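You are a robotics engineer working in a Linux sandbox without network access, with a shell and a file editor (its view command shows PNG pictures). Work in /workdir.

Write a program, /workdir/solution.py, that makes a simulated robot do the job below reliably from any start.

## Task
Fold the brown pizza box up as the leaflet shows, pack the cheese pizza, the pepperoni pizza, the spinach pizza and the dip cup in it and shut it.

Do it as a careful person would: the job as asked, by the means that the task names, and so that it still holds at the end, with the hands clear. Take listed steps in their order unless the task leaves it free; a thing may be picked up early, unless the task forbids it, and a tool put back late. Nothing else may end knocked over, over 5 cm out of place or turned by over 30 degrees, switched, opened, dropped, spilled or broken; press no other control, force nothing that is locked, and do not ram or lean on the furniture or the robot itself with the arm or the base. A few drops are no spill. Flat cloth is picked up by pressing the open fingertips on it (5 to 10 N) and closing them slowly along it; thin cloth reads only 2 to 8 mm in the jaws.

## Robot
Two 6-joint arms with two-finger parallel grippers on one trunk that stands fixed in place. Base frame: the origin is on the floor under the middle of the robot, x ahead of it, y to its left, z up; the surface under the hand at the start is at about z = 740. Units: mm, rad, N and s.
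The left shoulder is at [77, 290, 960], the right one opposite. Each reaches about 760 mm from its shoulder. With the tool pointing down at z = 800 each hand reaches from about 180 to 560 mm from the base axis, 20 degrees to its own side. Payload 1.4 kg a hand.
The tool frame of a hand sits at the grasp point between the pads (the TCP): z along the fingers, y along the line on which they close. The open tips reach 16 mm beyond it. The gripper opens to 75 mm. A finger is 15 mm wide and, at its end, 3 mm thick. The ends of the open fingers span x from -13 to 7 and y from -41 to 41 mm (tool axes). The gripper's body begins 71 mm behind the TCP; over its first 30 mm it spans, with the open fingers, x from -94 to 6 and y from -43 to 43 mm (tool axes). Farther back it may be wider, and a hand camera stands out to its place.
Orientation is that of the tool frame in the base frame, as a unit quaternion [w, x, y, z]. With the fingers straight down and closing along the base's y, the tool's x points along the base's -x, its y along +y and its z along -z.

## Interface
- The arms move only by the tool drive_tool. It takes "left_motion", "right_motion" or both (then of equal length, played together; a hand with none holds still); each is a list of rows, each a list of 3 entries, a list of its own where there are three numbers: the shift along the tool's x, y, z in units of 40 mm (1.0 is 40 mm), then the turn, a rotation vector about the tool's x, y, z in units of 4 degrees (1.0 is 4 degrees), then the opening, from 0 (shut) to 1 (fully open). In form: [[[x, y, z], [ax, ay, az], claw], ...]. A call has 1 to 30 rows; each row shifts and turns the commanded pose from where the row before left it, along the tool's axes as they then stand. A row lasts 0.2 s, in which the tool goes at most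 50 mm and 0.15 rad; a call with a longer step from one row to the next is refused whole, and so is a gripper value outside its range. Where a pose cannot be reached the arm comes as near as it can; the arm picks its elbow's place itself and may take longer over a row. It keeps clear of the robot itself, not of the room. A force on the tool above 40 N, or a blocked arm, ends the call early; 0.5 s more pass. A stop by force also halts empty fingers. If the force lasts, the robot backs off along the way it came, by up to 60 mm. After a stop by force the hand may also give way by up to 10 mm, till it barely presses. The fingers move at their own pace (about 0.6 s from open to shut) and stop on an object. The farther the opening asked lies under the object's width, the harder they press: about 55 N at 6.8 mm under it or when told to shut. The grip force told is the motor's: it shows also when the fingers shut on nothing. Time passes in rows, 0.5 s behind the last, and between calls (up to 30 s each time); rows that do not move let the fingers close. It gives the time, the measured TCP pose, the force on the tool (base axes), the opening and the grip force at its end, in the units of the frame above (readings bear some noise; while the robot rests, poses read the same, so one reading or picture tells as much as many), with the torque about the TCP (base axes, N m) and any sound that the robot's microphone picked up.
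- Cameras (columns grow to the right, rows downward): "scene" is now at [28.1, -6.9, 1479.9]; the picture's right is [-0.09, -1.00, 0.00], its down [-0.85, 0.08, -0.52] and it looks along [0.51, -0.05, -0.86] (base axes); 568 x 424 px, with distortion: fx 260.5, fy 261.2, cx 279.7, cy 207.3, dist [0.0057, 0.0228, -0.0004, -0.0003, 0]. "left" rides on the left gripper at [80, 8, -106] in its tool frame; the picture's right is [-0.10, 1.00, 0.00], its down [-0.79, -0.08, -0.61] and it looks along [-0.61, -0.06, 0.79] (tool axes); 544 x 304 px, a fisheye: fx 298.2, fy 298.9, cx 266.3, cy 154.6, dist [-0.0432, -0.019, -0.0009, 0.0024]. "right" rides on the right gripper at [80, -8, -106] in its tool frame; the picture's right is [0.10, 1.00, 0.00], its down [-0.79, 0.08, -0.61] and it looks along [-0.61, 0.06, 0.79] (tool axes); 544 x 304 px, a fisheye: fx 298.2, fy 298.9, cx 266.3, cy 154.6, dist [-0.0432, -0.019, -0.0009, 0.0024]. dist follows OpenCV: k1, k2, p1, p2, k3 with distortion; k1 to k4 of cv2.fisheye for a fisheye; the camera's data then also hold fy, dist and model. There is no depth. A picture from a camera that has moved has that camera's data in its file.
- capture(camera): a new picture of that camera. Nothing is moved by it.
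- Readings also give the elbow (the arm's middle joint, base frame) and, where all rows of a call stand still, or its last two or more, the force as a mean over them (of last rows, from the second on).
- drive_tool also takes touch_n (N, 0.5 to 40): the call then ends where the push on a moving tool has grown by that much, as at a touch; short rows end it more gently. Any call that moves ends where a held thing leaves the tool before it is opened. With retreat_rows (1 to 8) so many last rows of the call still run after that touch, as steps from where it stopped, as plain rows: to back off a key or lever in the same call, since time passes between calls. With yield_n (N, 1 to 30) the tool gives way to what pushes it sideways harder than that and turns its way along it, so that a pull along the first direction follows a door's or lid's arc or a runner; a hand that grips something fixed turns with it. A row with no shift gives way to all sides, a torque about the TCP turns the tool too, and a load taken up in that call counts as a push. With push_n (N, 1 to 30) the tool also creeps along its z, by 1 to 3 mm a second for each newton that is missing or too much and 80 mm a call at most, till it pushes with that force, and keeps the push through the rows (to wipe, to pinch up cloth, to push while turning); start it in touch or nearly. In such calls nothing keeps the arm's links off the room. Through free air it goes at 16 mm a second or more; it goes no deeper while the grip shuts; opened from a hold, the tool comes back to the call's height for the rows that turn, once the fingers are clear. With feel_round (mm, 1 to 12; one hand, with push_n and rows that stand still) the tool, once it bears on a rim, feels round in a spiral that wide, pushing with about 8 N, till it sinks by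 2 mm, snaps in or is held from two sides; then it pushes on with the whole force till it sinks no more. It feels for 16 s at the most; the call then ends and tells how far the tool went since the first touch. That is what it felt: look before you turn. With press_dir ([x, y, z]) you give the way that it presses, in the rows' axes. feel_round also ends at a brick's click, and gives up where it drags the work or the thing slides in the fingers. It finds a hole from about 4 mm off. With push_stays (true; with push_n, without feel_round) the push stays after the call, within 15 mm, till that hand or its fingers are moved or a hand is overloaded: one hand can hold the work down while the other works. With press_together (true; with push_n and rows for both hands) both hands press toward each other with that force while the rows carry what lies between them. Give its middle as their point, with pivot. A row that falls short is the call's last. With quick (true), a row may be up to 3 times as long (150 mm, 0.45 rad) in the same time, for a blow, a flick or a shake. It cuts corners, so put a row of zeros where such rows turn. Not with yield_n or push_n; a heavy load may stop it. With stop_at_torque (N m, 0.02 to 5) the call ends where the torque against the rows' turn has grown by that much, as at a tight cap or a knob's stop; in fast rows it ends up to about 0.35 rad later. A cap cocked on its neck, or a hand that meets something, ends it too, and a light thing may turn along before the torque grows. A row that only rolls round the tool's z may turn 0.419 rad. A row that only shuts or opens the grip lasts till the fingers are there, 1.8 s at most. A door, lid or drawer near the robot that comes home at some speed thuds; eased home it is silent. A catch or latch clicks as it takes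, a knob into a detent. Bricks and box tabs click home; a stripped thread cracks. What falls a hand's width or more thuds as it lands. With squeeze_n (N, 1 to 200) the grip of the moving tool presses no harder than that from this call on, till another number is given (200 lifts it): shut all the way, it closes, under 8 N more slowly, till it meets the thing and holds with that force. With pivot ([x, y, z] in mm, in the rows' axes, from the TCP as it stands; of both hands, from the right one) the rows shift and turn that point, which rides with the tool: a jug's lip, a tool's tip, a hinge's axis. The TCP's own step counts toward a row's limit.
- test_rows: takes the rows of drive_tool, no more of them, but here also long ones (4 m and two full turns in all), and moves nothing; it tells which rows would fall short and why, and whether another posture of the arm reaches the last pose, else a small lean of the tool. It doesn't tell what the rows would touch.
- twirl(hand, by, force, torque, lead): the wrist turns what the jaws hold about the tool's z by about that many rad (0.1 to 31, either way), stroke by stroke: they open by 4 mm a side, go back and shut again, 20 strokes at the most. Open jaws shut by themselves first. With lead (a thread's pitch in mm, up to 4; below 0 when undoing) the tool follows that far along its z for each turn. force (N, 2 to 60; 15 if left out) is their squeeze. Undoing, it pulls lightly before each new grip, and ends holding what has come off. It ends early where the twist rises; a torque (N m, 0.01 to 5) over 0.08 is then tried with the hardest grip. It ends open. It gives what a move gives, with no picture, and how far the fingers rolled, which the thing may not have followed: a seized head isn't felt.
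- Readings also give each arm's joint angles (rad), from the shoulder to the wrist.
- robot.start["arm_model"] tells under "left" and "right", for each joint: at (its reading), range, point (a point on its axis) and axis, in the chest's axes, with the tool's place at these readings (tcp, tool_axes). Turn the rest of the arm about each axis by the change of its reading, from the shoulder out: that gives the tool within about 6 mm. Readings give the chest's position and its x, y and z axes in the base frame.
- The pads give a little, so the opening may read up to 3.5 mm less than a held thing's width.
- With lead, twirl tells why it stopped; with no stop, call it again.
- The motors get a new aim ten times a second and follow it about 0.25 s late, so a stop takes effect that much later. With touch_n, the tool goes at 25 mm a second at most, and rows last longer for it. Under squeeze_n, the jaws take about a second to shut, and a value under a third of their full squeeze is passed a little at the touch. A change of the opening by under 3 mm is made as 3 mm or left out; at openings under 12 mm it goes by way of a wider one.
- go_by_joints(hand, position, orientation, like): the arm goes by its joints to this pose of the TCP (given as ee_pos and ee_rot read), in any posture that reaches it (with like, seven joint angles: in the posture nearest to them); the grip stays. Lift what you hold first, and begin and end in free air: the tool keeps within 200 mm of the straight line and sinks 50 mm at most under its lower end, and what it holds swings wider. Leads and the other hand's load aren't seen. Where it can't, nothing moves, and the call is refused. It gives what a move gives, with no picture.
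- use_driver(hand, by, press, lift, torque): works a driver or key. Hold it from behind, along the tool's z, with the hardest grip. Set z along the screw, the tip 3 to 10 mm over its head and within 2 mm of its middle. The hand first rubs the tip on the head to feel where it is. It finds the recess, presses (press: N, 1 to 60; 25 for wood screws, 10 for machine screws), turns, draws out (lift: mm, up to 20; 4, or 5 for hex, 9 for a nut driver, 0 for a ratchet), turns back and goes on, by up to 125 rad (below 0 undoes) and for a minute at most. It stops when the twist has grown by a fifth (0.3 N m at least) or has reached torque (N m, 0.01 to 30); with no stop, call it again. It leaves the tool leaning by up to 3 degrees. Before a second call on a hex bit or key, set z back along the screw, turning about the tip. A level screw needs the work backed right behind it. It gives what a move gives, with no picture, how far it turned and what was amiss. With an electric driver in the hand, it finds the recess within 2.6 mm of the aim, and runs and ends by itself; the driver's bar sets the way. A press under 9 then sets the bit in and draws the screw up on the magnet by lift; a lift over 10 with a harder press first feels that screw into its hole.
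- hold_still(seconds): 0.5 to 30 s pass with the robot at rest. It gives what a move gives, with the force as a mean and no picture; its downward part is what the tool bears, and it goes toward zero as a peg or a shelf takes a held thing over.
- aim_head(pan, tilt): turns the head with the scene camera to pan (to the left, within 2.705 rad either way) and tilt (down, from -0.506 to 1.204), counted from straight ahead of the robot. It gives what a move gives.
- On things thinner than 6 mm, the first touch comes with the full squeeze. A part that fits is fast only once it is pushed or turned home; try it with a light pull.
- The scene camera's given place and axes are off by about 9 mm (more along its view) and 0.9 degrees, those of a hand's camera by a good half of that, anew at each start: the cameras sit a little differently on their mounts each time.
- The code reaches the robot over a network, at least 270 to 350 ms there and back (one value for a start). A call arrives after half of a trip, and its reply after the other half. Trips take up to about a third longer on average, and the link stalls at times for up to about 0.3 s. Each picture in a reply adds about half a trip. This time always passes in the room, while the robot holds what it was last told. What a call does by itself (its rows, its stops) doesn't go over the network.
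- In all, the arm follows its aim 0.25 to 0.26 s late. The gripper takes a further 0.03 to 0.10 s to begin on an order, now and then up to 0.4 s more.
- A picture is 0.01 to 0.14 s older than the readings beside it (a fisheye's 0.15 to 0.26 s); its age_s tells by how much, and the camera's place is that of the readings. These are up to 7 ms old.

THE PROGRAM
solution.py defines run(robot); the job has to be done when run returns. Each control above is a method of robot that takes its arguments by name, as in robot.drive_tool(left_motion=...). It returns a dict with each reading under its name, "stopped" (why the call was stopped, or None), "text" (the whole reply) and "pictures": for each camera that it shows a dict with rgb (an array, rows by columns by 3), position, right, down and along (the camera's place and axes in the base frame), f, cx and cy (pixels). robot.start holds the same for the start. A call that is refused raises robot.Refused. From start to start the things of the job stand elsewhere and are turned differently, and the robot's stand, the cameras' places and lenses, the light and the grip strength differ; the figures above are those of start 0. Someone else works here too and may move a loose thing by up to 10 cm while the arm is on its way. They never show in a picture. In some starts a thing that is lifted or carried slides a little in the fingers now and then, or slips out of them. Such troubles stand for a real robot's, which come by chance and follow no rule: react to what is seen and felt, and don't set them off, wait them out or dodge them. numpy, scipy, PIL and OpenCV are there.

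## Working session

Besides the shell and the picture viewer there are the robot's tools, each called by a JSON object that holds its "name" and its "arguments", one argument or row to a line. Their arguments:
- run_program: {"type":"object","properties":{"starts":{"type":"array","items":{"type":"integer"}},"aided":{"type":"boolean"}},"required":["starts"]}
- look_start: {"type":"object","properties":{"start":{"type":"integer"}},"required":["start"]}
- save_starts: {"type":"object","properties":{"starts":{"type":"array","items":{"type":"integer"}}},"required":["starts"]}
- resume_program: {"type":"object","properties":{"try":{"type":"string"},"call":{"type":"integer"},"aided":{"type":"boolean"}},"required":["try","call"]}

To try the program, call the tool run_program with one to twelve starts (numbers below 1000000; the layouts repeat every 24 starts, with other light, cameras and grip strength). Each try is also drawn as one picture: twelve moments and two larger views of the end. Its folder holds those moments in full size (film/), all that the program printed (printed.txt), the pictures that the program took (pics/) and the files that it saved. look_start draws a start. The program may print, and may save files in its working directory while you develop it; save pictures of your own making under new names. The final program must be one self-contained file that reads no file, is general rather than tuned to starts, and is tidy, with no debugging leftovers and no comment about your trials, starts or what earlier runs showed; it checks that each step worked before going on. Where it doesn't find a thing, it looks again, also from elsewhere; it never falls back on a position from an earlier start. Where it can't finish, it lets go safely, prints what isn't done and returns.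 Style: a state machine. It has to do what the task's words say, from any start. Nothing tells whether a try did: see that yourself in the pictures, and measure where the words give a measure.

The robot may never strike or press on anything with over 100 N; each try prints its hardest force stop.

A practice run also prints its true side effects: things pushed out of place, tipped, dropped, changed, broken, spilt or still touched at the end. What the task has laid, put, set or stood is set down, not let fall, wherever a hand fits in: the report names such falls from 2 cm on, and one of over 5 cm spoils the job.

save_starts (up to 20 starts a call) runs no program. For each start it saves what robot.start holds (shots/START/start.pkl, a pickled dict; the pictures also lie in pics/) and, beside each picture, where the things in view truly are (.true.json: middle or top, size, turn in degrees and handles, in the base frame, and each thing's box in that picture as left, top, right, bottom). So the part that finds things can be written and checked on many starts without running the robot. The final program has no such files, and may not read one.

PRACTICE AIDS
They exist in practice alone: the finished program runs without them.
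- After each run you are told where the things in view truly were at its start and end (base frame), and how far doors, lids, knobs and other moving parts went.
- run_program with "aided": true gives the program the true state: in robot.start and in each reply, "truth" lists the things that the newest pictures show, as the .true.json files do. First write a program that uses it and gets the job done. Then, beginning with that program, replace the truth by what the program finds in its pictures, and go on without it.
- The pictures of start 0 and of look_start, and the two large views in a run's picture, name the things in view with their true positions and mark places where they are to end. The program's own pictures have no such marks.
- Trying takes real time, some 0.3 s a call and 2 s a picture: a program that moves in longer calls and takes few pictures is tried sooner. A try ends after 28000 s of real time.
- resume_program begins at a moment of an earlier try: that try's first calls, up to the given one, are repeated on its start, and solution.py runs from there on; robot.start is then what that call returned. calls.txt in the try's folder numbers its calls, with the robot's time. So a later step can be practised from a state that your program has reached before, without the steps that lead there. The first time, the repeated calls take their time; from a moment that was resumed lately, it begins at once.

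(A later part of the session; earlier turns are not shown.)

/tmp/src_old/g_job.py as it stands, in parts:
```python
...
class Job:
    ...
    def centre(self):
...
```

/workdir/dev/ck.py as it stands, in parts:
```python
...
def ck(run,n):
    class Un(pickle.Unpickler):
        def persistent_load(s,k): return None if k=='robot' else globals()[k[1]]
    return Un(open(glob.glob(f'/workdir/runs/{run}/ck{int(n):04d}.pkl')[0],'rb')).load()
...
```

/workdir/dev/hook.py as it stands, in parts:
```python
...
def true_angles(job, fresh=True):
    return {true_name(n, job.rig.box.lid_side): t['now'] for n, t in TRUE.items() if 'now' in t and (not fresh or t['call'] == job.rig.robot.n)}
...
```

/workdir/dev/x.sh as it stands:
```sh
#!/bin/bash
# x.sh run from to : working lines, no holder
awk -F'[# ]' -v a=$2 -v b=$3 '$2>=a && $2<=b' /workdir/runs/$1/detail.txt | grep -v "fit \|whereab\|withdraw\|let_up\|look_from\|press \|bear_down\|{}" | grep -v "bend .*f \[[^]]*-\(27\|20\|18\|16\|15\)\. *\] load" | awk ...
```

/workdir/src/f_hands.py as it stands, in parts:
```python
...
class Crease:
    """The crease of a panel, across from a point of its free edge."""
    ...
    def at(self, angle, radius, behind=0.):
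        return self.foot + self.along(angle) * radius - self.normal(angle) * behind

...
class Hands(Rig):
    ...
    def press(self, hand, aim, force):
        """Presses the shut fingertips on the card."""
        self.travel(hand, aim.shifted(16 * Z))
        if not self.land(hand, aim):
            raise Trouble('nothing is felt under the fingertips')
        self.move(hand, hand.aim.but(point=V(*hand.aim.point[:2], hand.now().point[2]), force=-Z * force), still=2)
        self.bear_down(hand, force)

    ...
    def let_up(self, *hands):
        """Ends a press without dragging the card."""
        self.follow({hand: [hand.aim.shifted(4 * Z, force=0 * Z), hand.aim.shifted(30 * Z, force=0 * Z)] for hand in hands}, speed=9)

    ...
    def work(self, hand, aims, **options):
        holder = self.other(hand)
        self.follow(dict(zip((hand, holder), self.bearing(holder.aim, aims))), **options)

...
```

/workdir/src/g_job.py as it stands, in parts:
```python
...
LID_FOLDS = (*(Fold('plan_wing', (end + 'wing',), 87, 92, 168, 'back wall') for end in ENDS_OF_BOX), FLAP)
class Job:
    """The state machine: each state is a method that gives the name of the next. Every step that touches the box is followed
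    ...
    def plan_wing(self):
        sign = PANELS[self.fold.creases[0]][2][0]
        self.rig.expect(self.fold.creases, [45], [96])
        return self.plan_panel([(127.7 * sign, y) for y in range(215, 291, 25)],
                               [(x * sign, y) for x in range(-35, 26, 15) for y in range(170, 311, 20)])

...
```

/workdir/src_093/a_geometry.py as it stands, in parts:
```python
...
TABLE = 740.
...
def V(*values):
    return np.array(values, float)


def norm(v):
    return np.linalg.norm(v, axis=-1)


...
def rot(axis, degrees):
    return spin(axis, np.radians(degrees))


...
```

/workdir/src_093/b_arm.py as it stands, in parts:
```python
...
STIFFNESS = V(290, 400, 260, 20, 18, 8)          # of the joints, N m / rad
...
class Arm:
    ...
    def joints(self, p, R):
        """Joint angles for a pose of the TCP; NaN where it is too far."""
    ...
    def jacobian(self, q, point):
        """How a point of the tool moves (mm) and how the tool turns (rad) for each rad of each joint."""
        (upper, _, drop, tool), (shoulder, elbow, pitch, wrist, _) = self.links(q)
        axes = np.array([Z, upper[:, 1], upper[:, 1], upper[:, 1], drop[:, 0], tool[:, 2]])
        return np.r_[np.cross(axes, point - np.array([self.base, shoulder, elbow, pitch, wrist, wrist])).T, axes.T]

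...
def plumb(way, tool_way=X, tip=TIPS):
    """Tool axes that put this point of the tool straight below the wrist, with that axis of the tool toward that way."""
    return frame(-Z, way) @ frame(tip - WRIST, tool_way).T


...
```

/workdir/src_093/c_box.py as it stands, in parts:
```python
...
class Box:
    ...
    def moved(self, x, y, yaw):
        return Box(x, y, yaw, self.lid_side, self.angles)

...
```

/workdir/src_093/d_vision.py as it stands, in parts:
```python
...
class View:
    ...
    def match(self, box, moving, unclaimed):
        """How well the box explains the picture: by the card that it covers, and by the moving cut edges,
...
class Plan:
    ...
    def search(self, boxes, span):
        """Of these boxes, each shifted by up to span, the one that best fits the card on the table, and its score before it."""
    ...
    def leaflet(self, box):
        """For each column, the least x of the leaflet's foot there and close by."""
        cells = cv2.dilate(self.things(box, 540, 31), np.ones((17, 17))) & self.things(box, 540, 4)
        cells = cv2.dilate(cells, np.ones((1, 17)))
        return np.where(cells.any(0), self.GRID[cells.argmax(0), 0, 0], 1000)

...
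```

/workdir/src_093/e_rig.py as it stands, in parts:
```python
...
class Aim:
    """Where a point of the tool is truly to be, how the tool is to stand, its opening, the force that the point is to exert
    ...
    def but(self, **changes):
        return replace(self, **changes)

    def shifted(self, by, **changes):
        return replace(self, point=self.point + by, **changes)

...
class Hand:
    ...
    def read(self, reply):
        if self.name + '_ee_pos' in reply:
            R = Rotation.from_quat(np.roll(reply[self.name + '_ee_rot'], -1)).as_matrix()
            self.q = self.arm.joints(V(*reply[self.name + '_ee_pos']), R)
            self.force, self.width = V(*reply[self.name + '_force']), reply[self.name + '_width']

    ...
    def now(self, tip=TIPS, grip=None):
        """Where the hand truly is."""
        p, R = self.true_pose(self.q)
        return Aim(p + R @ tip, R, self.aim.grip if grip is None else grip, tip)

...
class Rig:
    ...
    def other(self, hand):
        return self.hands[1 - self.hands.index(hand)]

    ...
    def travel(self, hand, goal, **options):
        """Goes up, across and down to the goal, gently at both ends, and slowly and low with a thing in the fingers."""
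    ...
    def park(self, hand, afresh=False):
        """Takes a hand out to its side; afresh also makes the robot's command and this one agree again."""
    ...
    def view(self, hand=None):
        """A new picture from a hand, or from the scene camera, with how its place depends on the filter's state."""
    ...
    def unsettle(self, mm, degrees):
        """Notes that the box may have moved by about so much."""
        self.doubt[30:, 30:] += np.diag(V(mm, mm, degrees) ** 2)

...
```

```bash
cd /workdir; cp -r src src_097; W=135 dev/x.sh 097_start2402 460 750 | cut -c1-135
```

```text
#460 place [395 -84 740] 0 9 226.0 628.0
#468 got 94/92
#468 == wing t=1488
#468 team 4.3 left [-135.7 290 0] [0.19, -0.48, -0.86] holder [35 250 3] [0.25, 0.48, -0.84]
#480 land l [-135.7 290 -1] off [-7.8 7 0.9] f [0 0 0] load [5.8 -17.4 -50.6] F [-4.5 6.4 29.1]
#481 l [-135.7 290 -0.3] off [-8.7 7.5 -0.6] f [0 0 -7] load [4.5 -14.5 -48.2] F [-1 7.8 29.2]
#482 l [-127.7 290 -0.3] off [80.2 -3.9 24.9] f [22.5 -5.5 -7] load [14.4 -10 -26] F [-0.1 1 0.5]
#483 l [-127.7 290 -0.3] off [21.2 3.7 3.4] f [0 0 0] load [-0.8 -9.2 -28.2] F [1.9 0.2 4.5]
#490 place [395 -84 740] 0 10 230.0 628.0
#498 got 1/0
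#498 == wing t=1598
#498 team 4.6 left [-135.7 290 0] [0.18, -0.48, -0.86] holder [35 250 3] [0.25, 0.48, -0.84]
#508 land l [-135.7 290 -1] off [-2.7 1.4 1.4] f [0 0 0] load [2.4 -4.1 -10.9] F [-5.3 5.3 21.9]
#509 l [-135.8 289.9 0.2] off [-2.8 1.7 0.1] f [0 0 -7] load [1.6 -3.3 -15.7] F [-0.6 4.9 15.6]
#510 l [-127.8 289.9 0.2] off [106.3 -11.3 37.3] f [26.1 -6.4 -7] load [0.8 0.6 0.5] F [-0.1 -0.9 -0.4]
#511 l [-127.8 289.9 0.2] off [19.4 -0.8 3] f [0 0 0] load [-4.9 1.2 2.6] F [3.5 0.9 3.3]
#518 place [395 -84 740] 0 16 230.0 628.0
#526 got 0/0
#526 == wing t=1707
#526 team 5.1 left [-135.7 215 0] [0.18, -0.26, -0.95] holder [20 170 3] [-0.17, 0.52, -0.84]
#537 land l [-135.7 215 -1] off [-1.8 2.1 1.4] f [0 0 0] load [1.7 -2 -11.9] F [-1.5 0.8 8.7]
#538 l [-135.7 215 0.3] off [-2.1 2.2 -0] f [0 0 -7] load [0.7 -0.8 -9.9] F [0.3 1.3 6.7]
#539 l [-127.7 215 0.3] off [7.3 -3.3 2.3] f [16.2 -4.9 -7] load [15.4 -5.3 -11.8] F [-14.9 3.6 0.3]
#540 l [-139.8 215 15.5] off [2.2 0.6 -0.7] f [0 0 0] load [-1.6 0.5 5.7] F [1.1 -0.7 -1.9]
#541 l [-139.7 215 0.3] off [-5.7 6.1 -0.3] f [0 0 -7] load [1.4 -1.9 -12.2] F [-0.1 0.5 13.3]
#542 l [-127.2 215 0.3] off [5.5 -0.7 1.8] f [12 -3.7 -7] load [11.8 -4.9 -13] F [-10.6 5.2 3.8]
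#543 l [-118.2 215 19.7] off [43.6 -22.3 12.5] f [9.5 -3.1 7.1] load [-1.9 1.6 5.5] F [-0.5 0.8 -2.8]
#544 l [-118.2 215 19.7] off [3.4 -0.9 1.1] f [0 0 0] load [-0.6 -0.2 -2.2] F [0.8 -0.6 -0.4]
#551 place [395 -84 740] 0 27 230.0 628.0
#559 got 1/1
#559 == wing t=1805
#559 team 5.8 left [-135.7 215 0] [0.17, -0.48, -0.86] holder [20 170 3] [0.25, 0.48, -0.84]
#569 land l [-135.7 215 -1] off [-2.4 2.3 1.3] f [0 0 0] load [2.3 -5.3 -13.1] F [-2.5 3.7 16.9]
#570 l [-135.7 215 0.2] off [-2.6 2.4 -0.3] f [0 0 -7] load [1 -2.6 -13.2] F [-0.6 2.5 17.9]
#571 l [-127.7 215 0.2] off [10.2 0.2 3] f [22.5 -6.9 -7] load [21.8 -9.8 -11.2] F [-21.1 6 0.9]
#572 l [-139.8 215 15.5] off [1.8 -1.1 0.8] f [0 0 0] load [-0.2 -0.2 -1.6] F [3.7 -0.9 -3]
#573 l [-139.7 215 0.2] off [-7.9 6.2 -0.6] f [0 0 -7] load [3.3 -8.4 -26.7] F [-3.2 7 26.6]
#574 l [-127.2 215 0.2] off [-14.8 6.9 -0.1] f [12 -3.7 -7] load [17.2 -13.6 -31.3] F [-16.9 9.1 26]
#575 l [-118.2 215 19.6] off [47.1 -19.2 17.8] f [9.5 -3.1 7.1] load [-2.2 2.4 4.6] F [0.5 -0.3 -3.3]
#576 l [-118.2 215 19.6] off [4.1 -0.6 1.4] f [0 0 0] load [-0.6 -0.8 -2.6] F [0 -0.3 0.5]
#583 place [395 -84 740] 0 34 230.0 628.0
#591 got 0/0
#591 == wing t=1905
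#591 team 5.4 left [-135.7 265 0] [0.17, -0.48, -0.86] holder [35 230 3] [0.25, 0.48, -0.84]
#601 land l [-135.7 265 -1] off [-2.4 2.1 1.2] f [0 0 0] load [3 -6.3 -16.1] F [-1.7 3.7 21.5]
#602 l [-135.7 265 0.1] off [-2.4 2.3 -0] f [0 0 -7] load [1.6 -3.8 -16.3] F [0.6 4.5 17.1]
#603 l [-127.7 265 0.1] off [9.5 1.4 2.4] f [26.1 -5.6 -7] load [25.3 -7.9 -8.6] F [-24.6 8.2 8.3]
#604 l [-67.7 260.4 29.7] off [0 0 0] f [0 0 0] load [0 0 0] F [-0.6 0.6 1.2]
#604 r [30.8 231.4 1] off [0 0 0] f [0 0 0] load [0 0 0] F [1.1 -2.8 10.7]
#611 place [395 -84 740] 0 87 230.0 632.0
#619 got 1/3
#619 == shift t=1997
#631 land l [30 260 -1.4] off [-1.4 1.1 2.7] f [0 0 0] load [1.2 -0.9 -7.5] F [-4.7 0.5 6.5]
#633 drag r [36.7 -29.9 1.2] off [-0.9 0.3 0.2] f [2.4 3.6 -10] load [2.1 3.2 -9.9] F [-4.5 -6.5 8.6]
#633 drag l [32.1 270.1 1.4] off [-1.3 -3.4 -0.7] f [1.4 4.1 -10] load [1.8 5.4 -8.3] F [-4.2 -4.6 11.3]
#634 drag r [41.5 -31.3 1.2] off [-0.8 3.9 0.1] f [2.4 3.6 -10] load [2.3 2 -8.9] F [-6 -3.8 7.9]
#634 drag l [34.8 277.3 1.4] off [-1.8 -5.4 -0.5] f [1.4 4.1 -10] load [2 6.2 -8.3] F [-4.6 -5 10.3]
#635 drag r [41.5 -31.3 1.2] off [-0.8 3.9 0.1] f [2.4 3.6 -10] load [2.3 2 -9.1] F [-5 -4.1 7.8]
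#635 drag l [34.8 277.3 1.4] off [-1.9 -5.4 -0.5] f [1.4 4.1 -10] load [2 6.2 -8.5] F [-4.6 -4.6 11.2]
#636 drag r [40.7 -27.4 1.3] off [-1.7 0.3 -0.2] f [0 0 -10] load [-0.3 -0.5 -9.2] F [-0.5 -1.5 8.1]
#636 drag l [32.9 271.9 1] off [-0.9 -3 0] f [0 0 -10] load [0.4 1.1 -9.7] F [3.1 -0.6 11.8]
#640 place [395 -84 740] 0 1 226.0 628.0
#640 == wing t=2042
#640 team 5.9 right [-135.7 240 0] [0.19, 0.48, -0.86] holder [35 290 3] [0.25, -0.48, -0.84]
#652 land r [-135.7 240 -4.4] off [1.8 -2 4.6] f [0 0 0] load [0.4 5.2 -11.6] F [-2 -5.3 7.3]
#653 r [-135.7 240 0.2] off [0.9 -2.1 0.1] f [0 0 -7] load [-0.4 0.7 -8.5] F [-1.6 -2.8 2.1]
#654 r [-127.7 240 0.2] off [10.9 -3.3 2.2] f [16.2 5 -7] load [14 8.6 -13.1] F [-15.2 -8.4 2.4]
#655 r [-139.7 240 15.5] off [3.9 1.1 1.8] f [0 0 0] load [-1 0.7 -2.2] F [1.5 2.7 -0.6]
#656 r [-139.7 240 0.2] off [-1.4 -10.4 -0.5] f [0 0 -7] load [0.6 5.2 -14.8] F [0 -0.4 10.9]
#657 r [-127.2 240 0.2] off [20.2 -2.5 2.7] f [12 3.7 -7] load [6.6 5.2 -8.7] F [-6.5 -7.2 3.1]
#658 r [-118.2 240 19.6] off [23 12.4 9.7] f [9.5 3.1 7.1] load [2.7 0.2 6.6] F [-3.6 -0.3 -8]
#659 r [-96.9 240 30.3] off [28 16.5 17.6] f [7.6 2.9 3.1] load [1.4 2.7 -5.9] F [-3.2 -6.2 2.6]
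#660 r [-96.9 240 30.3] off [3.7 1.2 3.7] f [0 0 0] load [-0.8 1.1 -4] F [-3.5 -4.8 0.4]
#667 place [395 -84 740] 0 2 226.0 628.0
#675 got 37/37
#675 {near wing: 37}
#675 == wing t=2145
#675 team 4.7 right [-133.2 290 14.2] [0.19, 0.48, -0.86] holder [35 290 3] [-0.25, -0.25, -0.94]
#680 land l [35 290 -1.4] off [-0.5 1.3 3.5] f [0 0 0] load [-0.5 -0.8 -5.9] F [-4.7 1.3 5.7]
#686 r [-133.2 290 14.2] off [0.2 -1.1 1.1] f [0 0 0] load [0.1 1.3 -2.5] F [-1.7 -3 1.5]
#687 r [-119.3 290 14.2] off [6.2 11.8 13.3] f [2.3 0 7.2] load [2 1.9 -3.4] F [-6.1 -7.7 1.9]
#688 r [-96.8 290 29] off [32.2 8.9 13.8] f [8.9 0 3.1] load [0.3 -0.3 -1.9] F [-4.4 -8.9 0.2]
#689 r [-85.6 290 29.4] off [23.6 3.5 7.5] f [6 0 0.5] load [-0.4 0.1 -1.5] F [-5.5 -7.6 0.8]
#690 r [-85.6 290 29.4] off [2.9 2.1 2.4] f [0 0 0] load [-0.4 0.6 -1] F [-3.8 -8.1 1.3]
#698 place [395 -84 740] 0 1 226.0 628.0
#706 got 40/37
#706 == wing t=2234
#706 team 4.9 right [-132.2 240 15.7] [0.19, 0.48, -0.86] holder [35 250 3] [-0.25, -0.25, -0.94]
#711 land l [35 250 -1.4] off [-0.5 1.2 3.6] f [0 0 0] load [-0.4 -0.8 -5.6] F [-1.8 0.6 5.2]
#717 r [-132.2 240 15.7] off [0.9 -1.6 1.7] f [0 0 0] load [-0.1 1.6 -3.1] F [0.1 -0.2 2]
#718 r [-118.2 240 15.7] off [2 7.9 8.1] f [2.2 0.1 7.1] load [2.9 2 -1.3] F [-5.8 -7.4 0.7]
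#719 r [-96.8 240 29] off [14 5.7 7] f [10 0.8 3.1] load [6.5 1.2 -2.1] F [-6 0.4 -1.6]
#720 r [-85.6 240 29.4] off [35 8.3 12.5] f [10.2 0.8 0.5] load [0.7 0.2 -2.8] F [-5 -5.6 1.6]
#721 r [-78 240 25.4] off [23.6 1.5 3.7] f [6.7 0.6 -3.2] load [-0.4 -0.4 -0.6] F [-3.8 -6.8 1]
#722 r [-78 240 25.4] off [3.4 1.6 2.4] f [0 0 0] load [-0.6 0.6 -1.3] F [-0.2 -0.1 2.2]
#729 place [395 -84 740] 0 57 227.59999999999997 628.0
#737 got 54/56
#737 {near wing: 56}
#738 place [395 -84 740] 0 56 226.0 628.0
#746 got 9/10
#746 == shift t=2351
```

```bash
cd /workdir && cat > dev/slips.py <<'EOF'
import re,glob,sys,numpy as np
rows=[]
for d in sorted(glob.glob('/workdir/runs/*_start*')):
    r=int(d.split('/')[-1][:3])
    if r<int(sys.argv[1]) or (len(sys.argv)>2 and r>int(sys.argv[2])): continue
    try: T=open(d+'/detail.txt').read(); Pr=open(d+'/printed.txt').read()
    except: continue
    parts=re.split(r'^#(\d+) == (\w+) t=\d+\n',T,flags=re.M); prev=parts[0]
    for n,kind,body in zip(parts[1::3],parts[2::3],parts[3::3]):
        fits=re.findall(r'fit \w+ [\d.]+ \[([^\]]*)\]',prev); pl=re.findall(r'place \[[^\]]*\] \d+ \d+ ([\d.]+)',prev); prev+=body
        m=re.search(r'team ([\d.]+) (\w+) \[([^\]]*)\] \[([^\]]*)\] holder \[([^\]]*)\]',body)
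        if kind not in('wing','side','flap') or not m or not fits: continue
        c=np.array(fits[-1].split(),float); p=np.array(m[3].split(),float); z=np.array(m[4].split(','),float)
        h=m[2][0]; L=[l for l in body.split('\n') if re.match(rf'#\d+ (land|bend) {h} ',l)]
        def g(l,k): return np.array(re.search(rf' {k} \[([^\]]*)\]',l)[1].split(),float)
        land=[l for l in L if ' land ' in l]; B=[l for l in L if ' bend ' in l]
        res=re.search(rf'\[{n} {kind}\](.*?)(?=\n\[|\Z)',Pr,re.S); res=res[1].strip().replace('\n',' ') if res else ''
        got=re.search(r'got (\S+)',res); slip='slipped' in res or 'ended early' in res
        name=kind if kind=='flap' else ('far ' if p[0]>0 else 'near ')+kind
        mode='pry' if land else 'hang' if p[2]<0 else 'up'
        rows.append((name,mode,d.split('/')[-1].replace('_start',':'),n,h,round(c[0]+p[0]),round(c[1]),round(p[1]),z.tolist(),float(pl[-1]) if pl else 0,round(g(land[-1],'F')[2]) if land else '',round(np.linalg.norm(g(B[1],'f')[:2])) if land and len(B)>1 else '',len(B),'SLIP' if slip else 'ok',got[1] if got else ''))
import collections
S=collections.defaultdict(lambda:[0,0])
for r in rows: S[r[:2]][r[-2]=='SLIP']+=1
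print(dict(S))
import os
for r in sorted(rows):
    if re.search(os.environ.get('PAT','xxx'),r[0]+' '+r[1]): print(*r)
EOF
PAT='near wing pry|near side pry|wing up' python3 dev/slips.py 80
```

```text
{('flap', 'up'): [12, 1], ('far side', 'pry'): [59, 14], ('near side', 'hang'): [43, 0], ('far wing', 'pry'): [57, 12], ('near wing', 'hang'): [41, 6], ('flap', 'pry'): [58, 0], ('near side', 'pry'): [14, 6], ('near wing', 'up'): [13, 3], ('near wing', 'pry'): [10, 19], ('near side', 'up'): [3, 0], ('far wing', 'up'): [6, 3], ('far side', 'up'): [1, 0]}
far wing up 090:1 400 l 518 -34 215 [-0.11, -0.26, -0.96] 282.0   7 ok 104/104
far wing up 090:3 385 l 503 -84 265 [-0.15, -0.25, -0.96] 274.0   9 ok 106/104
far wing up 090:4 390 l 508 -93 265 [-0.12, 0.01, -0.99] 274.0   7 ok 85/84
far wing up 090:4 420 l 511 -89 215 [-0.11, -0.26, -0.96] 274.0   5 SLIP 97/96
far wing up 091:1223 428 l 485 -82 215 [-0.12, -0.25, -0.96] 270.0   6 ok 94/93
far wing up 095:1200 438 l 536 -106 215 [-0.19, -0.48, -0.86] 286.0   7 SLIP 3/5
far wing up 097:2400 492 l 503 -82 290 [-0.14, -0.26, -0.96] 282.0   8 ok 102/101
far wing up 097:2412 488 l 501 -82 240 [-0.15, -0.25, -0.96] 274.0   8 ok 102/102
far wing up 097:2423 504 l 507 -75 290 [-0.14, -0.26, -0.96] 270.0   6 SLIP 96/95
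near side pry 084:2 125 r 253 -73 60 [0.19, 0.26, -0.95] 230.0 9 22 13 ok 93/93
near side pry 084:20 180 l 239 55 30 [0.2, -0.25, -0.95] 226.0 12 22 13 ok 92/92
near side pry 085:10 105 l 240 -83 0 [0.19, -0.48, -0.86] 218.0 8 22 13 ok 92/91
near side pry 085:13 105 l 257 -109 -30 [0.19, -0.48, -0.86] 226.0 13 23 6 SLIP 20/14
near side pry 085:22 85 r 251 -45 -30 [0.21, 0.24, -0.95] 234.0 8 22 7 SLIP 3/3
near side pry 088:2 164 r 253 -79 60 [0.19, 0.25, -0.95] 226.0 7 16 8 SLIP 1/0
near side pry 088:2 200 r 252 -82 60 [0.19, 0.25, -0.95] 230.0 6 22 13 ok 92/91
near side pry 088:20 170 l 246 58 0 [0.19, -0.25, -0.95] 226.0 10 16 8 SLIP 0/0
near side pry 088:20 204 l 245 56 -30 [0.19, -0.25, -0.95] 226.0 12 22 13 ok 90/90
near side pry 090:10 110 l 248 -87 -30 [0.19, -0.47, -0.86] 214.0 11 23 13 ok 94/93
near side pry 090:13 105 r 251 -106 60 [0.18, 0.26, -0.95] 230.0 7 23 13 ok 92/91
near side pry 090:15 110 l 264 -145 0 [0.2, -0.47, -0.86] 230.0 8 24 9 SLIP 39/39
near side pry 090:18 143 r 258 -138 0 [0.18, 0.26, -0.95] 230.0 15 24 13 ok 90/90
near side pry 091:1202 104 r 253 -82 60 [0.19, 0.26, -0.95] 222.0 6 23 14 ok 91/91
near side pry 091:1220 173 l 249 73 30 [0.19, -0.25, -0.95] 226.0 12 23 14 ok 89/89
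near side pry 091:1222 107 r 253 -76 30 [0.19, 0.25, -0.95] 226.0 11 23 14 ok 91/92
near side pry 097:2402 106 r 255 -87 60 [0.19, 0.26, -0.95] 226.0 8 23 14 ok 90/90
near side pry 097:2420 129 l 248 59 30 [0.19, -0.25, -0.95] 222.0 8 23 14 ok 90/89
near side pry 097:2422 104 r 256 -85 30 [0.19, 0.25, -0.95] 234.0 10 23 8 SLIP 0/0
near side pry 097:2422 157 l 262 -64 -30 [0.19, -0.25, -0.95] 234.0 10 16 14 ok 91/92
near wing pry 085:10 363 r 253 -77 265 [0.19, 0.48, -0.86] 214.0 16 23 7 SLIP 5/3
near wing pry 085:10 395 r 243 -72 265 [0.17, 0.48, -0.86] 218.0 15 23 6 SLIP 18/19
near wing pry 085:13 380 l 274 -113 265 [0.18, -0.48, -0.86] 230.0 21 23 3 SLIP 2/0
near wing pry 085:13 410 l 272 -111 265 [0.18, -0.48, -0.86] 230.0 9 23 3 SLIP 2/0
near wing pry 085:13 438 r 269 -115 290 [0.19, 0.48, -0.86] 230.0 8 22 13 ok 63/61
near wing pry 085:22 527 r 241 -64 265 [0.19, 0.48, -0.86] 238.0 6 23 7 SLIP 34/33
near wing pry 088:2 492 r 265 -79 215 [0.19, 0.26, -0.95] 226.0 10 16 13 ok 104/104
near wing pry 088:20 466 r 260 67 290 [0.19, -0.02, -0.98] 222.0 17 17 7 SLIP 5/4
near wing pry 088:20 500 l 259 68 265 [0.19, -0.48, -0.86] 226.0 12 22 8 SLIP 52/50
near wing pry 090:10 372 l 263 -85 290 [0.19, -0.25, -0.95] 214.0 12 25 6 SLIP 2/0
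near wing pry 090:10 405 r 256 -81 265 [0.19, 0.48, -0.86] 218.0 11 27 7 SLIP 8/8
near wing pry 090:10 459 l 244 -89 215 [0.2, -0.25, -0.95] 218.0 9 16 13 ok 95/93
near wing pry 090:13 365 l 268 -108 265 [0.18, -0.48, -0.86] 226.0 28 24 3 SLIP 3/0
near wing pry 090:13 392 r 263 -106 290 [0.2, 0.47, -0.86] 230.0 8 26 13 ok 103/102
near wing pry 090:15 399 l 280 -148 265 [0.19, -0.48, -0.86] 230.0 12 24 13 ok 57/57
near wing pry 090:18 419 r 269 -131 265 [0.2, 0.47, -0.86] 226.0 6 23 9 SLIP 37/32
near wing pry 091:1202 369 l 268 -80 290 [0.19, -0.48, -0.86] 222.0 28 23 13 ok 94/91
near wing pry 091:1220 489 l 263 82 265 [0.19, -0.48, -0.86] 226.0 17 24 14 ok 100/99
near wing pry 091:1222 419 r 252 -81 265 [0.19, 0.47, -0.86] 230.0 10 23 13 ok 92/91
near wing pry 097:2402 468 l 270 -84 290 [0.19, -0.48, -0.86] 226.0 29 23 3 SLIP 1/0
near wing pry 097:2402 498 l 261 -90 290 [0.18, -0.48, -0.86] 230.0 22 27 3 SLIP 0/0
near wing pry 097:2402 526 l 255 -96 215 [0.18, -0.26, -0.95] 230.0 9 17 7 SLIP 1/1
near wing pry 097:2402 559 l 255 -102 215 [0.17, -0.48, -0.86] 230.0 17 24 7 SLIP 0/0
near wing pry 097:2402 591 l 249 -109 265 [0.17, -0.48, -0.86] 230.0 22 27 3 SLIP 1/3
near wing pry 097:2402 640 r 259 -83 240 [0.19, 0.48, -0.86] 226.0 7 17 8 SLIP 37/37
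near wing pry 097:2420 516 l 250 91 265 [0.2, -0.47, -0.86] 222.0 12 24 15 ok 84/101
near wing pry 097:2422 619 l 268 -86 240 [0.19, -0.48, -0.86] 230.0 20 24 3 SLIP 2/0
near wing pry 097:2422 648 r 262 -89 265 [0.19, 0.48, -0.86] 234.0 6 27 7 SLIP 8/8
near wing pry 097:2422 701 r 258 -85 215 [0.19, 0.26, -0.95] 234.0 8 16 14 ok 95/94
near wing up 085:1 412 r 294 -24 240 [0.13, 0.48, -0.87] 286.0   9 ok 105/104
near wing up 085:10 426 r 234 -77 215 [0.17, 0.27, -0.95] 218.0   4 SLIP 30/32
near wing up 085:10 453 r 236 -78 215 [0.18, 0.26, -0.95] 215.59999999999997   9 ok 108/104
near wing up 085:13 476 r 284 -118 265 [0.18, 0.47, -0.86] 227.59999999999997   9 ok 104/104
near wing up 085:22 559 r 244 -65 215 [0.19, 0.26, -0.95] 234.0   9 ok 105/104
near wing up 085:6 597 r 278 -32 240 [0.18, 0.48, -0.86] 326.0   10 ok 68/72
near wing up 085:6 631 r 285 -32 265 [0.15, 0.48, -0.86] 326.0   9 ok 105/104
near wing up 088:20 532 l 267 71 215 [0.19, -0.25, -0.95] 226.0   10 ok 105/104
near wing up 088:6 495 r 264 -59 290 [0.17, 0.48, -0.86] 326.0   10 ok 104/104
near wing up 090:15 434 r 287 -146 265 [0.18, 0.48, -0.86] 234.0   10 ok 105/104
near wing up 090:18 452 r 271 -131 290 [0.19, 0.47, -0.86] 230.0   10 ok 105/104
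near wing up 090:19 543 r 311 -158 290 [0.1, 0.26, -0.96] 334.0   7 ok 106/104
near wing up 097:2402 675 r 262 -83 290 [0.19, 0.48, -0.86] 226.0   5 SLIP 40/37
near wing up 097:2402 706 r 263 -83 240 [0.19, 0.48, -0.86] 226.0   6 SLIP 54/56
near wing up 097:2406 485 r 292 -49 265 [0.12, 0.48, -0.87] 326.0   10 ok 106/104
near wing up 097:2420 555 l 274 96 290 [0.13, -0.48, -0.87] 226.0   9 ok 106/104
```

```bash
cd /workdir && PAT='far wing pry|far side pry' python3 dev/slips.py 80 | awk 'NR>1' | grep SLIP | cut -c1-110; PAT='far wing pry|far side pry' python3 dev/slips.py 80 | awk 'NR>1' | python3 -c "
import sys,re,collections
S=collections.defaultdict(lambda:[0,0])
for l in sys.stdin:
    w=l.split(); z=eval(re.search(r'\[.*\]',l)[0]); S[w[1],w[5],round(abs(z[1])*4)/4]['SLIP' in l]+=1
print(sorted(S.items()))"; PAT='near wing hang' python3 dev/slips.py 80 | grep SLIP
```

```text
far side pry 084:20 87 l 543 53 -60 [-0.19, -0.26, -0.95] 226.0 6 22 7 SLIP 0/0
far side pry 085:6 122 r 542 -35 -60 [-0.18, 0.26, -0.95] 330.0 6 22 7 SLIP 1/0
far side pry 085:6 176 r 523 -39 -30 [-0.16, 0.27, -0.95] 334.0 5 22 7 SLIP 1/0
far side pry 085:6 67 r 536 -32 -60 [-0.19, 0.25, -0.95] 330.0 8 22 7 SLIP 1/0
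far side pry 085:7 138 r 533 -61 -60 [-0.18, 0.26, -0.95] 278.0 8 22 7 SLIP 1/0
far side pry 085:7 86 r 529 -56 -60 [-0.19, 0.26, -0.95] 278.0 7 22 7 SLIP 1/0
far side pry 088:11 66 r 541 -68 -60 [-0.2, 0.25, -0.95] 274.0 5 17 8 SLIP 1/0
far side pry 088:12 89 r 539 -86 -60 [-0.19, 0.25, -0.95] 282.0 8 17 8 SLIP 0/0
far side pry 088:2 88 r 544 -77 -30 [-0.19, 0.48, -0.86] 226.0 5 16 8 SLIP 0/0
far side pry 088:4 67 r 536 -87 -30 [-0.19, 0.48, -0.86] 274.0 6 16 8 SLIP 1/1
far side pry 088:6 69 r 540 -38 -60 [-0.19, -0.02, -0.98] 334.0 5 16 8 SLIP 0/0
far side pry 090:19 144 r 554 -161 0 [-0.2, 0.47, -0.86] 335.59999999999997 7 16 8 SLIP 1/0
far side pry 091:1206 68 r 536 -39 -30 [-0.2, 0.47, -0.86] 330.0 10 25 8 SLIP 4/3
far side pry 097:2405 68 r 543 -76 -60 [-0.2, 0.47, -0.86] 322.0 7 24 8 SLIP 6/5
far wing pry 084:0 321 l 536 -98 290 [-0.19, -0.26, -0.95] 282.0 6 22 3 SLIP 2/2
far wing pry 088:11 377 l 524 -72 290 [-0.18, -0.26, -0.95] 270.0 7 16 8 SLIP 1/0
far wing pry 088:12 408 l 524 -92 265 [-0.19, -0.25, -0.95] 278.0 6 16 8 SLIP 3/2
far wing pry 088:2 412 l 533 -79 265 [-0.19, -0.26, -0.95] 230.0 6 16 8 SLIP 1/0
far wing pry 088:5 316 l 532 -81 265 [-0.18, -0.26, -0.95] 326.0 6 16 10 SLIP 7/6
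far wing pry 088:6 385 l 527 -55 240 [-0.17, -0.27, -0.95] 326.0 5 16 10 SLIP 4/3
far wing pry 088:8 331 l 530 -89 290 [-0.19, 0.02, -0.98] 282.0 5 16 8 SLIP 2/2
far wing pry 090:17 326 l 534 -86 265 [-0.18, -0.26, -0.95] 334.0 5 23 3 SLIP 1/0
far wing pry 090:17 356 l 534 -86 265 [-0.18, -0.26, -0.95] 334.0 5 26 3 SLIP 2/1
far wing pry 090:17 384 l 535 -87 240 [-0.18, -0.26, -0.95] 334.0 6 16 9 SLIP 1/0
far wing pry 090:17 421 l 532 -89 240 [-0.18, -0.26, -0.95] 334.0 5 23 10 SLIP 2/1
far wing pry 097:2422 544 l 525 -84 290 [-0.19, 0.02, -0.98] 234.0 6 23 8 SLIP 0/0
[(('side', 'l', 0.25), [2, 1]), (('side', 'l', 0.5), [5, 0]), (('side', 'r', 0.0), [4, 1]), (('side', 'r', 0.25), [13, 7]), (('side', 'r', 0.5), [35, 5]), (('wing', 'l', 0.0), [19, 2]), (('wing', 'l', 0.25), [23, 10]), (('wing', 'l', 0.5), [10, 0]), (('wing', 'r', 0.0), [2, 0]), (('wing', 'r', 0.25), [3, 0])]
near wing hang 085:3 452 r 266 -76 265 [0.19, 0.48, -0.86] 274.0   4 SLIP 7/0
near wing hang 085:3 481 l 263 -77 290 [0.19, 0.01, -0.98] 274.0   4 SLIP 6/0
near wing hang 085:3 509 r 263 -82 290 [0.2, 0.47, -0.86] 274.0   4 SLIP 6/0
near wing hang 085:3 539 r 263 -82 290 [0.2, 0.47, -0.86] 274.0   4 SLIP 5/0
near wing hang 085:3 569 r 263 -82 215 [0.19, 0.25, -0.95] 274.0   4 SLIP 5/0
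near wing hang 091:1208 393 r 262 -92 240 [0.18, 0.26, -0.95] 282.0   5 SLIP 4/0
```

```bash
cd /workdir && cat dev/ck.py; cat > /tmp/nw.py <<'EOF'
exec(open('/workdir/dev/ck.py').read())
EOF
sed -n 1,40p dev/pry.py | cut -c1-160
```

```text
exec(open('/workdir/dev/off.py').read())
import io
def thing_named(n): return next(t for t in THINGS if t.name == n)
def ck(run,n):
    class Un(pickle.Unpickler):
        def persistent_load(s,k): return None if k=='robot' else globals()[k[1]]
    return Un(open(glob.glob(f'/workdir/runs/{run}/ck{int(n):04d}.pkl')[0],'rb')).load()
def true_name(n, side):
    n = n[16:].replace('lid wing', 'wing').replace('lid flap', 'flap')
    for a, b in (('left ', 'near '), ('right ', 'far '))  if side > 0 else (('left ', 'far '), ('right ', 'near ')):
        if n.startswith(a): return b + n[len(a):]
    return n
def angles(job,T): return {true_name(k,job.rig.box.lid_side):round(t['now']) for k,t in T.items() if 'now' in t}
import re,sys,glob
import numpy as np
for d in sorted(sum((glob.glob(f'/workdir/runs/{a}_start*') for a in sys.argv[1:]),[])):
    L=open(d+'/detail.txt').read().split('\n'); team=''
    for i,l in enumerate(L):
        if ' team ' in l: team=l
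        if '==' in l: step=l.split()[2]
        m=re.search(r'bend (.) aim \[(.*?)\] off \[(.*?)\] f \[(.*?)\] load \[(.*?)\]',l)
        if m and step in('side','wing','flap'):
            f=np.array(m[4].split(),float)
            if np.hypot(f[0],f[1])>20 and f[2]>-10:
                h=re.search(r'off \[(.*?)\]',L[i+1]); 
                got=next(x for x in L[i:] if ' got ' in x); a=int(re.search(r'got -?\d+/(-?\d+)',got)[1])
                t=re.sub(r'\s+',' ',team.split(' ',3)[3]).replace('. ',' ').replace('[ ','[')
                n=lambda s: ' '.join(f'{float(x):.0f}' for x in s.split())
                print(d[-7:].strip('_star'),l.split()[0],step,'OK ' if a>45 else f'X{a:2d}',t.replace('holder ','').replace(',','').replace('0.','.'),'off',n(m[
```

```bash
cd /workdir && cat > /tmp/nw.py <<'EOF'
exec(open('/workdir/dev/ck.py').read())
def say(*a):
    if a[0]=='team': print('   ',*a)
job,state,T=ck('097_start2402',468); rig=job.rig; box=rig.box
print(rig.table_edge, rig.leaflet.min())
for x,y in ((395,-84),(420,-84),(445,-84),(470,-84),(445,-140),(470,-140),(445,-200),(420,-200),(395,-200),(445,-30)):
    rig.box=box.moved(x,y,0); print(x,y,end='')
    try:
        hand,strokes,stance,*_=job.plan_wing(); a=strokes[1][-1]
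        q=hand.joints(a.point,a.R,a.tip); J=hand.arm.jacobian(q,a.point)[:3]; C=J@np.diag(1/STIFFNESS/1000)@J.T
        print('       q',np.degrees(q).round(),'C',(C*100).round().tolist())
    except Trouble as e: print(e)
EOF
OMP_NUM_THREADS=1 python3 /tmp/nw.py
```

```text
226.0 628.0
395 -84    team 4.5 right [-135.7  265.     0. ] [0.19, 0.48, -0.86] holder [ 20. 290.   3.] [-0.17, -0.52, -0.84]
       q [ 64.  52.  84.  13.  -4. -26.] C [[347.0, 30.0, 51.0], [30.0, 367.0, 169.0], [51.0, 169.0, 134.0]]
420 -84    team 4.2 left [-135.7  290.     0. ] [0.19, -0.48, -0.86] holder [ 35. 250.   3.] [0.25, 0.48, -0.84]
       q [-10.  14. 150.  -3.  27.  75.] C [[465.0, 2.0, 69.0], [2.0, 218.0, -67.0], [69.0, -67.0, 43.0]]
445 -84    team 4.2 left [-135.7  265.     0. ] [0.19, -0.48, -0.86] holder [ 35. 230.   3.] [0.25, 0.48, -0.84]
       q [-15.  18. 144.  -3.  26.  70.] C [[459.0, -12.0, 75.0], [-12.0, 227.0, -73.0], [75.0, -73.0, 51.0]]
470 -84    team 4.5 left [-135.7  240.     0. ] [0.19, -0.48, -0.86] holder [ 35. 190.   3.] [0.25, 0.48, -0.84]
       q [-18.  23. 136.  -2.  25.  67.] C [[452.0, -20.0, 81.0], [-20.0, 237.0, -80.0], [81.0, -80.0, 59.0]]
445 -140    team 4.2 left [-135.7  290.     0. ] [0.19, -0.48, -0.86] holder [ 35. 250.   3.] [0.25, 0.48, -0.84]
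       q [-21.  20. 142.  -5.  24.  64.] C [[447.0, -32.0, 80.0], [-32.0, 237.0, -84.0], [80.0, -84.0, 56.0]]
470 -140    team 4.2 left [-135.7  290.     0. ] [0.19, -0.48, -0.86] holder [ 35. 250.   3.] [0.25, 0.48, -0.84]
       q [-19.  23. 136.  -2.  24.  65.] C [[450.0, -23.0, 81.0], [-23.0, 239.0, -82.0], [81.0, -82.0, 60.0]]
445 -200    team 4.5 left [-135.7  240.     0. ] [0.19, -0.48, -0.86] holder [ 35. 190.   3.] [0.25, 0.48, -0.84]
       q [-39.  28. 129.  -6.  16.  46.] C [[397.0, -64.0, 83.0], [-64.0, 293.0, -120.0], [83.0, -120.0, 80.0]]
420 -200    team 4.5 left [-135.7  265.     0. ] [0.19, -0.26, -0.95] holder [ 20. 210.   3.] [-0.17, 0.52, -0.84]
       q [-45.  27. 127.   7.   4.  45.] C [[367.0, -84.0, 62.0], [-84.0, 345.0, -65.0], [62.0, -65.0, 43.0]]
395 -200    team 4.5 left [-135.7  240.     0. ] [0.19, -0.48, -0.86] holder [ 35. 190.   3.] [0.25, 0.48, -0.84]
       q [-46.  22. 139. -12.  13.  41.] C [[371.0, -76.0, 76.0], [-76.0, 311.0, -129.0], [76.0, -129.0, 75.0]]
445 -30    team 4.7 left [-135.7  240.     0. ] [0.19, -0.48, -0.86] holder [ 20. 190.   3.] [0.25, 0.48, -0.84]
       q [ -8.  18. 144.  -0.  28.  77.] C [[465.0, 10.0, 70.0], [10.0, 222.0, -65.0], [70.0, -65.0, 46.0]]
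```

```bash
cd /workdir && for a in "097_start2422 648 675" "097_start2422 701 730" "090_start10 405 430" "090_start18 419 445" "091_start1222 419 445" "097_start2420 516 548"; do echo "-- $a"; W=120 dev/x.sh $a | grep " [lr] \[" | grep -v "land [lr] \[[0-9-]* [0-9]* [0-9.-]*\] off.*XX" | sed 's/ F \[.*//' | sed -n 2,11p; done
```

```text
-- 097_start2422 648 675
#660 r [-135.7 264.9 2.6] off [-0.9 -2.1 -0.5] f [0 0 -7] load [0.2 0.8 -7.7]
#661 r [-127.7 264.9 2.6] off [11.5 -3.2 1.9] f [26.1 7.9 -7] load [23.7 11.3 -13.5]
#662 r [-139.7 264.9 17.8] off [2.8 1.2 0.9] f [0 0 0] load [-0.9 -0.3 0.3]
#663 r [-139.7 264.9 2.6] off [-1.5 -5 0.8] f [0 0 -7] load [0.6 3 -12.3]
#664 r [-127.2 264.9 2.6] off [31.7 2 5.1] f [12 3.7 -7] load [2.1 1.1 -3.3]
#665 r [-118.2 264.9 22] off [38 24.2 20.5] f [9.5 3.1 7.1] load [-1.4 -2.6 5.1]
#666 r [-118.2 264.9 22] off [4.2 2.1 2.9] f [0 0 0] load [-0.9 0.7 -3]
-- 097_start2422 701 730
#713 r [-135.8 215 1.8] off [-1.9 -0.8 -0.5] f [0 0 -7] load [0.2 -0.4 -6.2]
#714 r [-127.8 215 1.8] off [8.3 -2.8 0.6] f [16.2 1.6 -7] load [13.7 2.5 -6.9]
#715 r [-139.8 215 17.1] off [-0.5 -4.3 -2.7] f [0 0 0] load [-0.6 0 3.6]
#716 r [-139.7 215 1.8] off [-2.4 -7.6 -0.6] f [0 0 -7] load [0.3 1.3 -8.2]
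#717 r [-127.3 215 1.8] off [13.2 -4.6 1.1] f [12 1.2 -7] load [7.7 2 -6.6]
#718 r [-118.3 215 21.2] off [20.1 3.2 4.1] f [9.5 1 7.1] load [3.5 1.3 5]
#719 r [-96.9 215 31.9] off [9 3.6 5.1] f [7.6 1 3.1] load [5 0.4 -1.4]
#720 r [-85.7 215 31.2] off [8.8 3.2 4.9] f [7.6 1.1 0.5] load [5.6 1.4 -4.1]
#721 r [-78.1 215 27.2] off [10.4 3.1 4.2] f [7.6 1.2 -3.2] load [4.9 1 -6]
#722 r [-74.1 215 24.4] off [11.4 3.3 3.3] f [7.2 1.1 -5.7] load [4 0.6 -6.9]
-- 090_start10 405 430
#417 r [-135.8 264.9 3.9] off [-0.6 -1.5 0.1] f [0 0 -7] load [0.4 1.4 -8.8]
#418 r [-127.8 264.9 3.9] off [11.9 -2.6 2.5] f [26.1 7.2 -7] load [23.8 11.7 -15.7]
#419 r [-139.9 264.9 19.2] off [2.2 1.6 1.2] f [0 0 0] load [-0.8 -1 0.9]
#420 r [-139.8 264.9 3.9] off [-0.4 -2.2 2.2] f [0 0 -7] load [0.1 1.6 -10.2]
#421 r [-127.3 264.9 3.9] off [27 2.3 4.3] f [12 3.3 -7] load [4.5 2.4 -5.4]
#422 r [-118.3 264.9 23.3] off [35.7 22.9 18.1] f [9.5 2.8 7.1] load [-2.1 -5.2 9]
#423 r [-118.3 264.9 23.3] off [3.5 1.8 2.9] f [0 0 0] load [-0.9 0.3 -1.8]
-- 090_start18 419 445
#429 r [-135.8 265 3] off [-0.4 0.7 -0.2] f [0 0 -7] load [0.1 -0.3 -5.9]
#430 r [-127.8 265 3] off [10.4 -0.4 1.7] f [22.5 6.2 -7] load [20.5 8.5 -10.4]
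#431 r [-139.8 265 18.2] off [1.7 3.1 0.2] f [0 0 0] load [-0.6 -1.5 2.8]
#432 r [-139.7 265 3] off [-4 -6.8 -0.9] f [0 0 -7] load [1.6 3.7 -11.9]
#433 r [-127.3 265 3] off [6.1 -4.8 0.1] f [12 3.3 -7] load [10.7 6 -10.5]
#434 r [-118.2 265 22.4] off [3.6 0.9 0.9] f [9.5 2.8 7.1] load [8.5 2.8 6.6]
#435 r [-96.9 265 33] off [26.1 18.2 16.7] f [7.6 2.6 3.1] load [2.1 1.8 -4.3]
#436 r [-85.6 265 32.4] off [19.4 12.8 10.5] f [4.8 1.8 0.5] load [-0.2 -0.6 -1.6]
#437 r [-85.6 265 32.4] off [3.4 4.5 4.5] f [0 0 0] load [-0.4 0.1 -3.1]
-- 091_start1222 419 445
#431 r [-135.7 265 1.7] off [-1.6 -2.5 -0.6] f [0 0 -7] load [0.5 1.4 -8.5]
#432 r [-127.7 265 1.7] off [11.3 -2.6 1.5] f [22.5 6.2 -7] load [20 8.8 -11.5]
#433 r [-139.7 265 16.9] off [2.7 1 -1.9] f [0 0 0] load [-1.1 -1.7 4.3]
#434 r [-139.6 265 1.7] off [-1.8 -8.8 -1.2] f [0 0 -7] load [0.7 4 -12]
#435 r [-127.2 265 1.7] off [6.2 -7.2 0.1] f [12 3.3 -7] load [11 7.9 -13]
#436 r [-118.2 265 21.1] off [1.5 -1.9 -3.3] f [9.5 2.8 7.1] load [8.6 1.8 10.5]
#437 r [-96.8 265 31.7] off [6.5 6.8 6.1] f [7.6 2.6 3.1] load [6.3 2.4 -1.3]
#438 r [-85.6 265 31.1] off [12.1 7 6.2] f [7.6 2.8 0.5] load [4.5 1.6 -1.3]
#439 r [-78 265 27.1] off [13.2 7.2 5.5] f [7.3 2.9 -3.2] load [3.6 0.7 -3.4]
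#440 r [-74.1 265 24.3] off [13.5 7.3 3.5] f [6.5 2.7 -5.7] load [2.5 -0.4 -3.2]
-- 097_start2420 516 548
#528 l [-135.7 265 7] off [2.3 -1.5 0.8] f [0 0 -7] load [-0.1 2.2 -10.6]
#529 l [-127.7 265 7] off [14.4 -4.7 1.9] f [22.5 6.9 -7] load [19.8 11.3 -13]
#530 l [-139.8 265 22.2] off [5.9 2.1 3.1] f [0 0 0] load [-0.7 2.3 -4.6]
#531 l [-139.7 265 7] off [-0.2 -10 -0.1] f [0 0 -7] load [0.9 5.7 -15.5]
#532 l [-127.2 265 7] off [5.3 -10.2 1] f [12 3.7 -7] load [11.5 9.6 -16.4]
#533 l [-118.2 265 26.4] off [7.5 -5.4 2.9] f [9.5 3.1 7.1] load [8.9 9.2 -2]
#534 l [-96.9 265 37] off [10.8 0.2 6.8] f [7.6 2.9 3.1] load [6 6.8 -5.9]
#535 l [-85.6 265 36.4] off [11.4 1.6 7.3] f [7.6 3.2 0.5] load [5.9 6.8 -7.9]
#536 l [-78 265 32.4] off [13.2 1.6 6.2] f [7.6 3.5 -3.2] load [5.4 6.7 -10]
#537 l [-74.1 265 29.5] off [13.2 1.6 4.8] f [7.1 3.4 -5.7] load [4.7 5.7 -10.3]
```

```bash
cd /workdir && cat > dev/e12.py <<'EOF'

VAR = {}
def probe_scoop(self, sign, lean, end, hangs, pry):
    D, P, tilt = VAR['D'], VAR['P'], VAR['tilt']
    def aim(angle, push, up, shift=0 * Z):
        tip = V(4, 37.5 * sign, 16)
        R = rot(self.out, lean) @ rot(np.cross(self.out, Z), tilt) @ plumb(self.out, sign * Y, tip)
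        return Aim(self.at(angle, self.width) - 1.5 * Z + shift, R, 1, tip, up * Z - push * self.out)
    return [[aim(0, 0, -7, 8 * self.out)], [aim(0, 6, -7), aim(0, .9 * P, -D)], [aim(3, P, 0), aim(7, P, 2)],
            [aim(2, P / 2, 0), aim(2, 0, 0, 4 * self.out), aim(2, 0, 0, 10 * self.out + 25 * Z)]]
Crease.scoop = probe_scoop
def probe(self):
    rig = self.rig; name, = self.fold.creases
    try: hand, strokes, stance, press, *_ = self.plan_wing()
    except NoRoom: print('PROBE', VAR, 'noroom'); rig.outcomes = [{}]; return 'choose'
    rig.outcomes = [{}]
    holder, first, offset = rig.other(hand), strokes[0][0].but(force=0 * Z), 0 * Z
    rig.park(hand); rig.unsettle(3, 1); rig.press(holder, stance, press); rig.travel(hand, first.shifted(22 * Z))
    if rig.land(hand, first): offset = (hand.now(first.tip).point[2] - TABLE) * Z
    out = []
    for k, stroke in enumerate(strokes[:3]):
        rig.work(hand, [a.shifted(offset) for a in stroke], speed=5, squeeze_n=25)
        off = (hand.now(hand.aim.tip).point - hand.aim.point) @ rig.box.axes
        if k:
            rig.view(hand); out.append(f'{off[0]:.0f},{off[2]:.1f}:{true_angles(self).get(name, -9):.0f}')
        if off[0] > 40: rig.work(hand, [hand.aim.but(force=0 * Z)], speed=10); break
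    rig.work(hand, [a.shifted(offset) for a in strokes[3][(off[0] > 40) * 2:]], speed=8)
    rig.view(hand); rest = true_angles(self).get(name, -9)
    print('PROBE', *VAR.values(), hand.name[0], round(first.point[0]), abs(first.R[1, 2]).round(1), first.R[0, 2].round(2), *out, f'rest {rest:.0f}', file=open('probes.txt', 'a'))
    rig.park(hand); rig.let_up(holder)
    if rest > 4: self.todo = []
    return 'inspect'
def choose(self):
    rig = self.rig
    if not hasattr(self, 'todo'):
        rng = np.random.default_rng(int(rig.box.centre[0] * 1000))
        self.todo = [dict(D=D, P=P, tilt=t) for D in (7, 16) for P in (17, 25) for t in (0, -11)]
        self.todo = [self.todo[i] for i in rng.permutation(8)] + [self.todo[i] for i in rng.permutation(8)[:4]]; rig.chance = rng
    if not self.todo: return None
    self.fold = LID_FOLDS[1]; rig.failures = 0
    if self.place and self.tries['s', len(self.todo)] < 2: self.tries['s', len(self.todo)] += 1; return 'shift'
    VAR.update(self.todo.pop()); rig.failures = 2
    return 'probe'
Job.probe, Job.choose = probe, choose
EOF
cat > /tmp/t.py <<'EOF'
exec(open('/workdir/dev/ck.py').read()); exec(open('/workdir/dev/e12.py').read())
def say(*a):
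    if a[0]=='team': print('   ',*a)
job,state,T=ck('097_start2402',468); rig=job.rig; print(job.fold, LID_FOLDS[1])
for t in (0,-11,11):
    VAR.update(D=7,P=25,tilt=t); job.plan_wing()
EOF
OMP_NUM_THREADS=1 python3 /tmp/t.py
```

```text
Fold(plan='plan_wing', creases=('near wing',), least=87, rest=92, most=168, before='back wall') Fold(plan='plan_wing', creases=('near wing',), least=87, rest=92, most=168, before='back wall')
    team 3.7 right [-135.7  265.     0. ] [0.19, 0.48, -0.86] holder [ 35. 310.   3.] [-0.0, -0.35, -0.94]
    team 1.7 right [-135.7  215.     0. ] [0.37, 0.25, -0.89] holder [ 35. 230.   3.] [-0.17, -0.42, -0.89]
    team 4.9 left [-135.7  290.     0. ] [0.0, -0.48, -0.88] holder [ 35. 230.   3.] [0.25, 0.48, -0.84]
```

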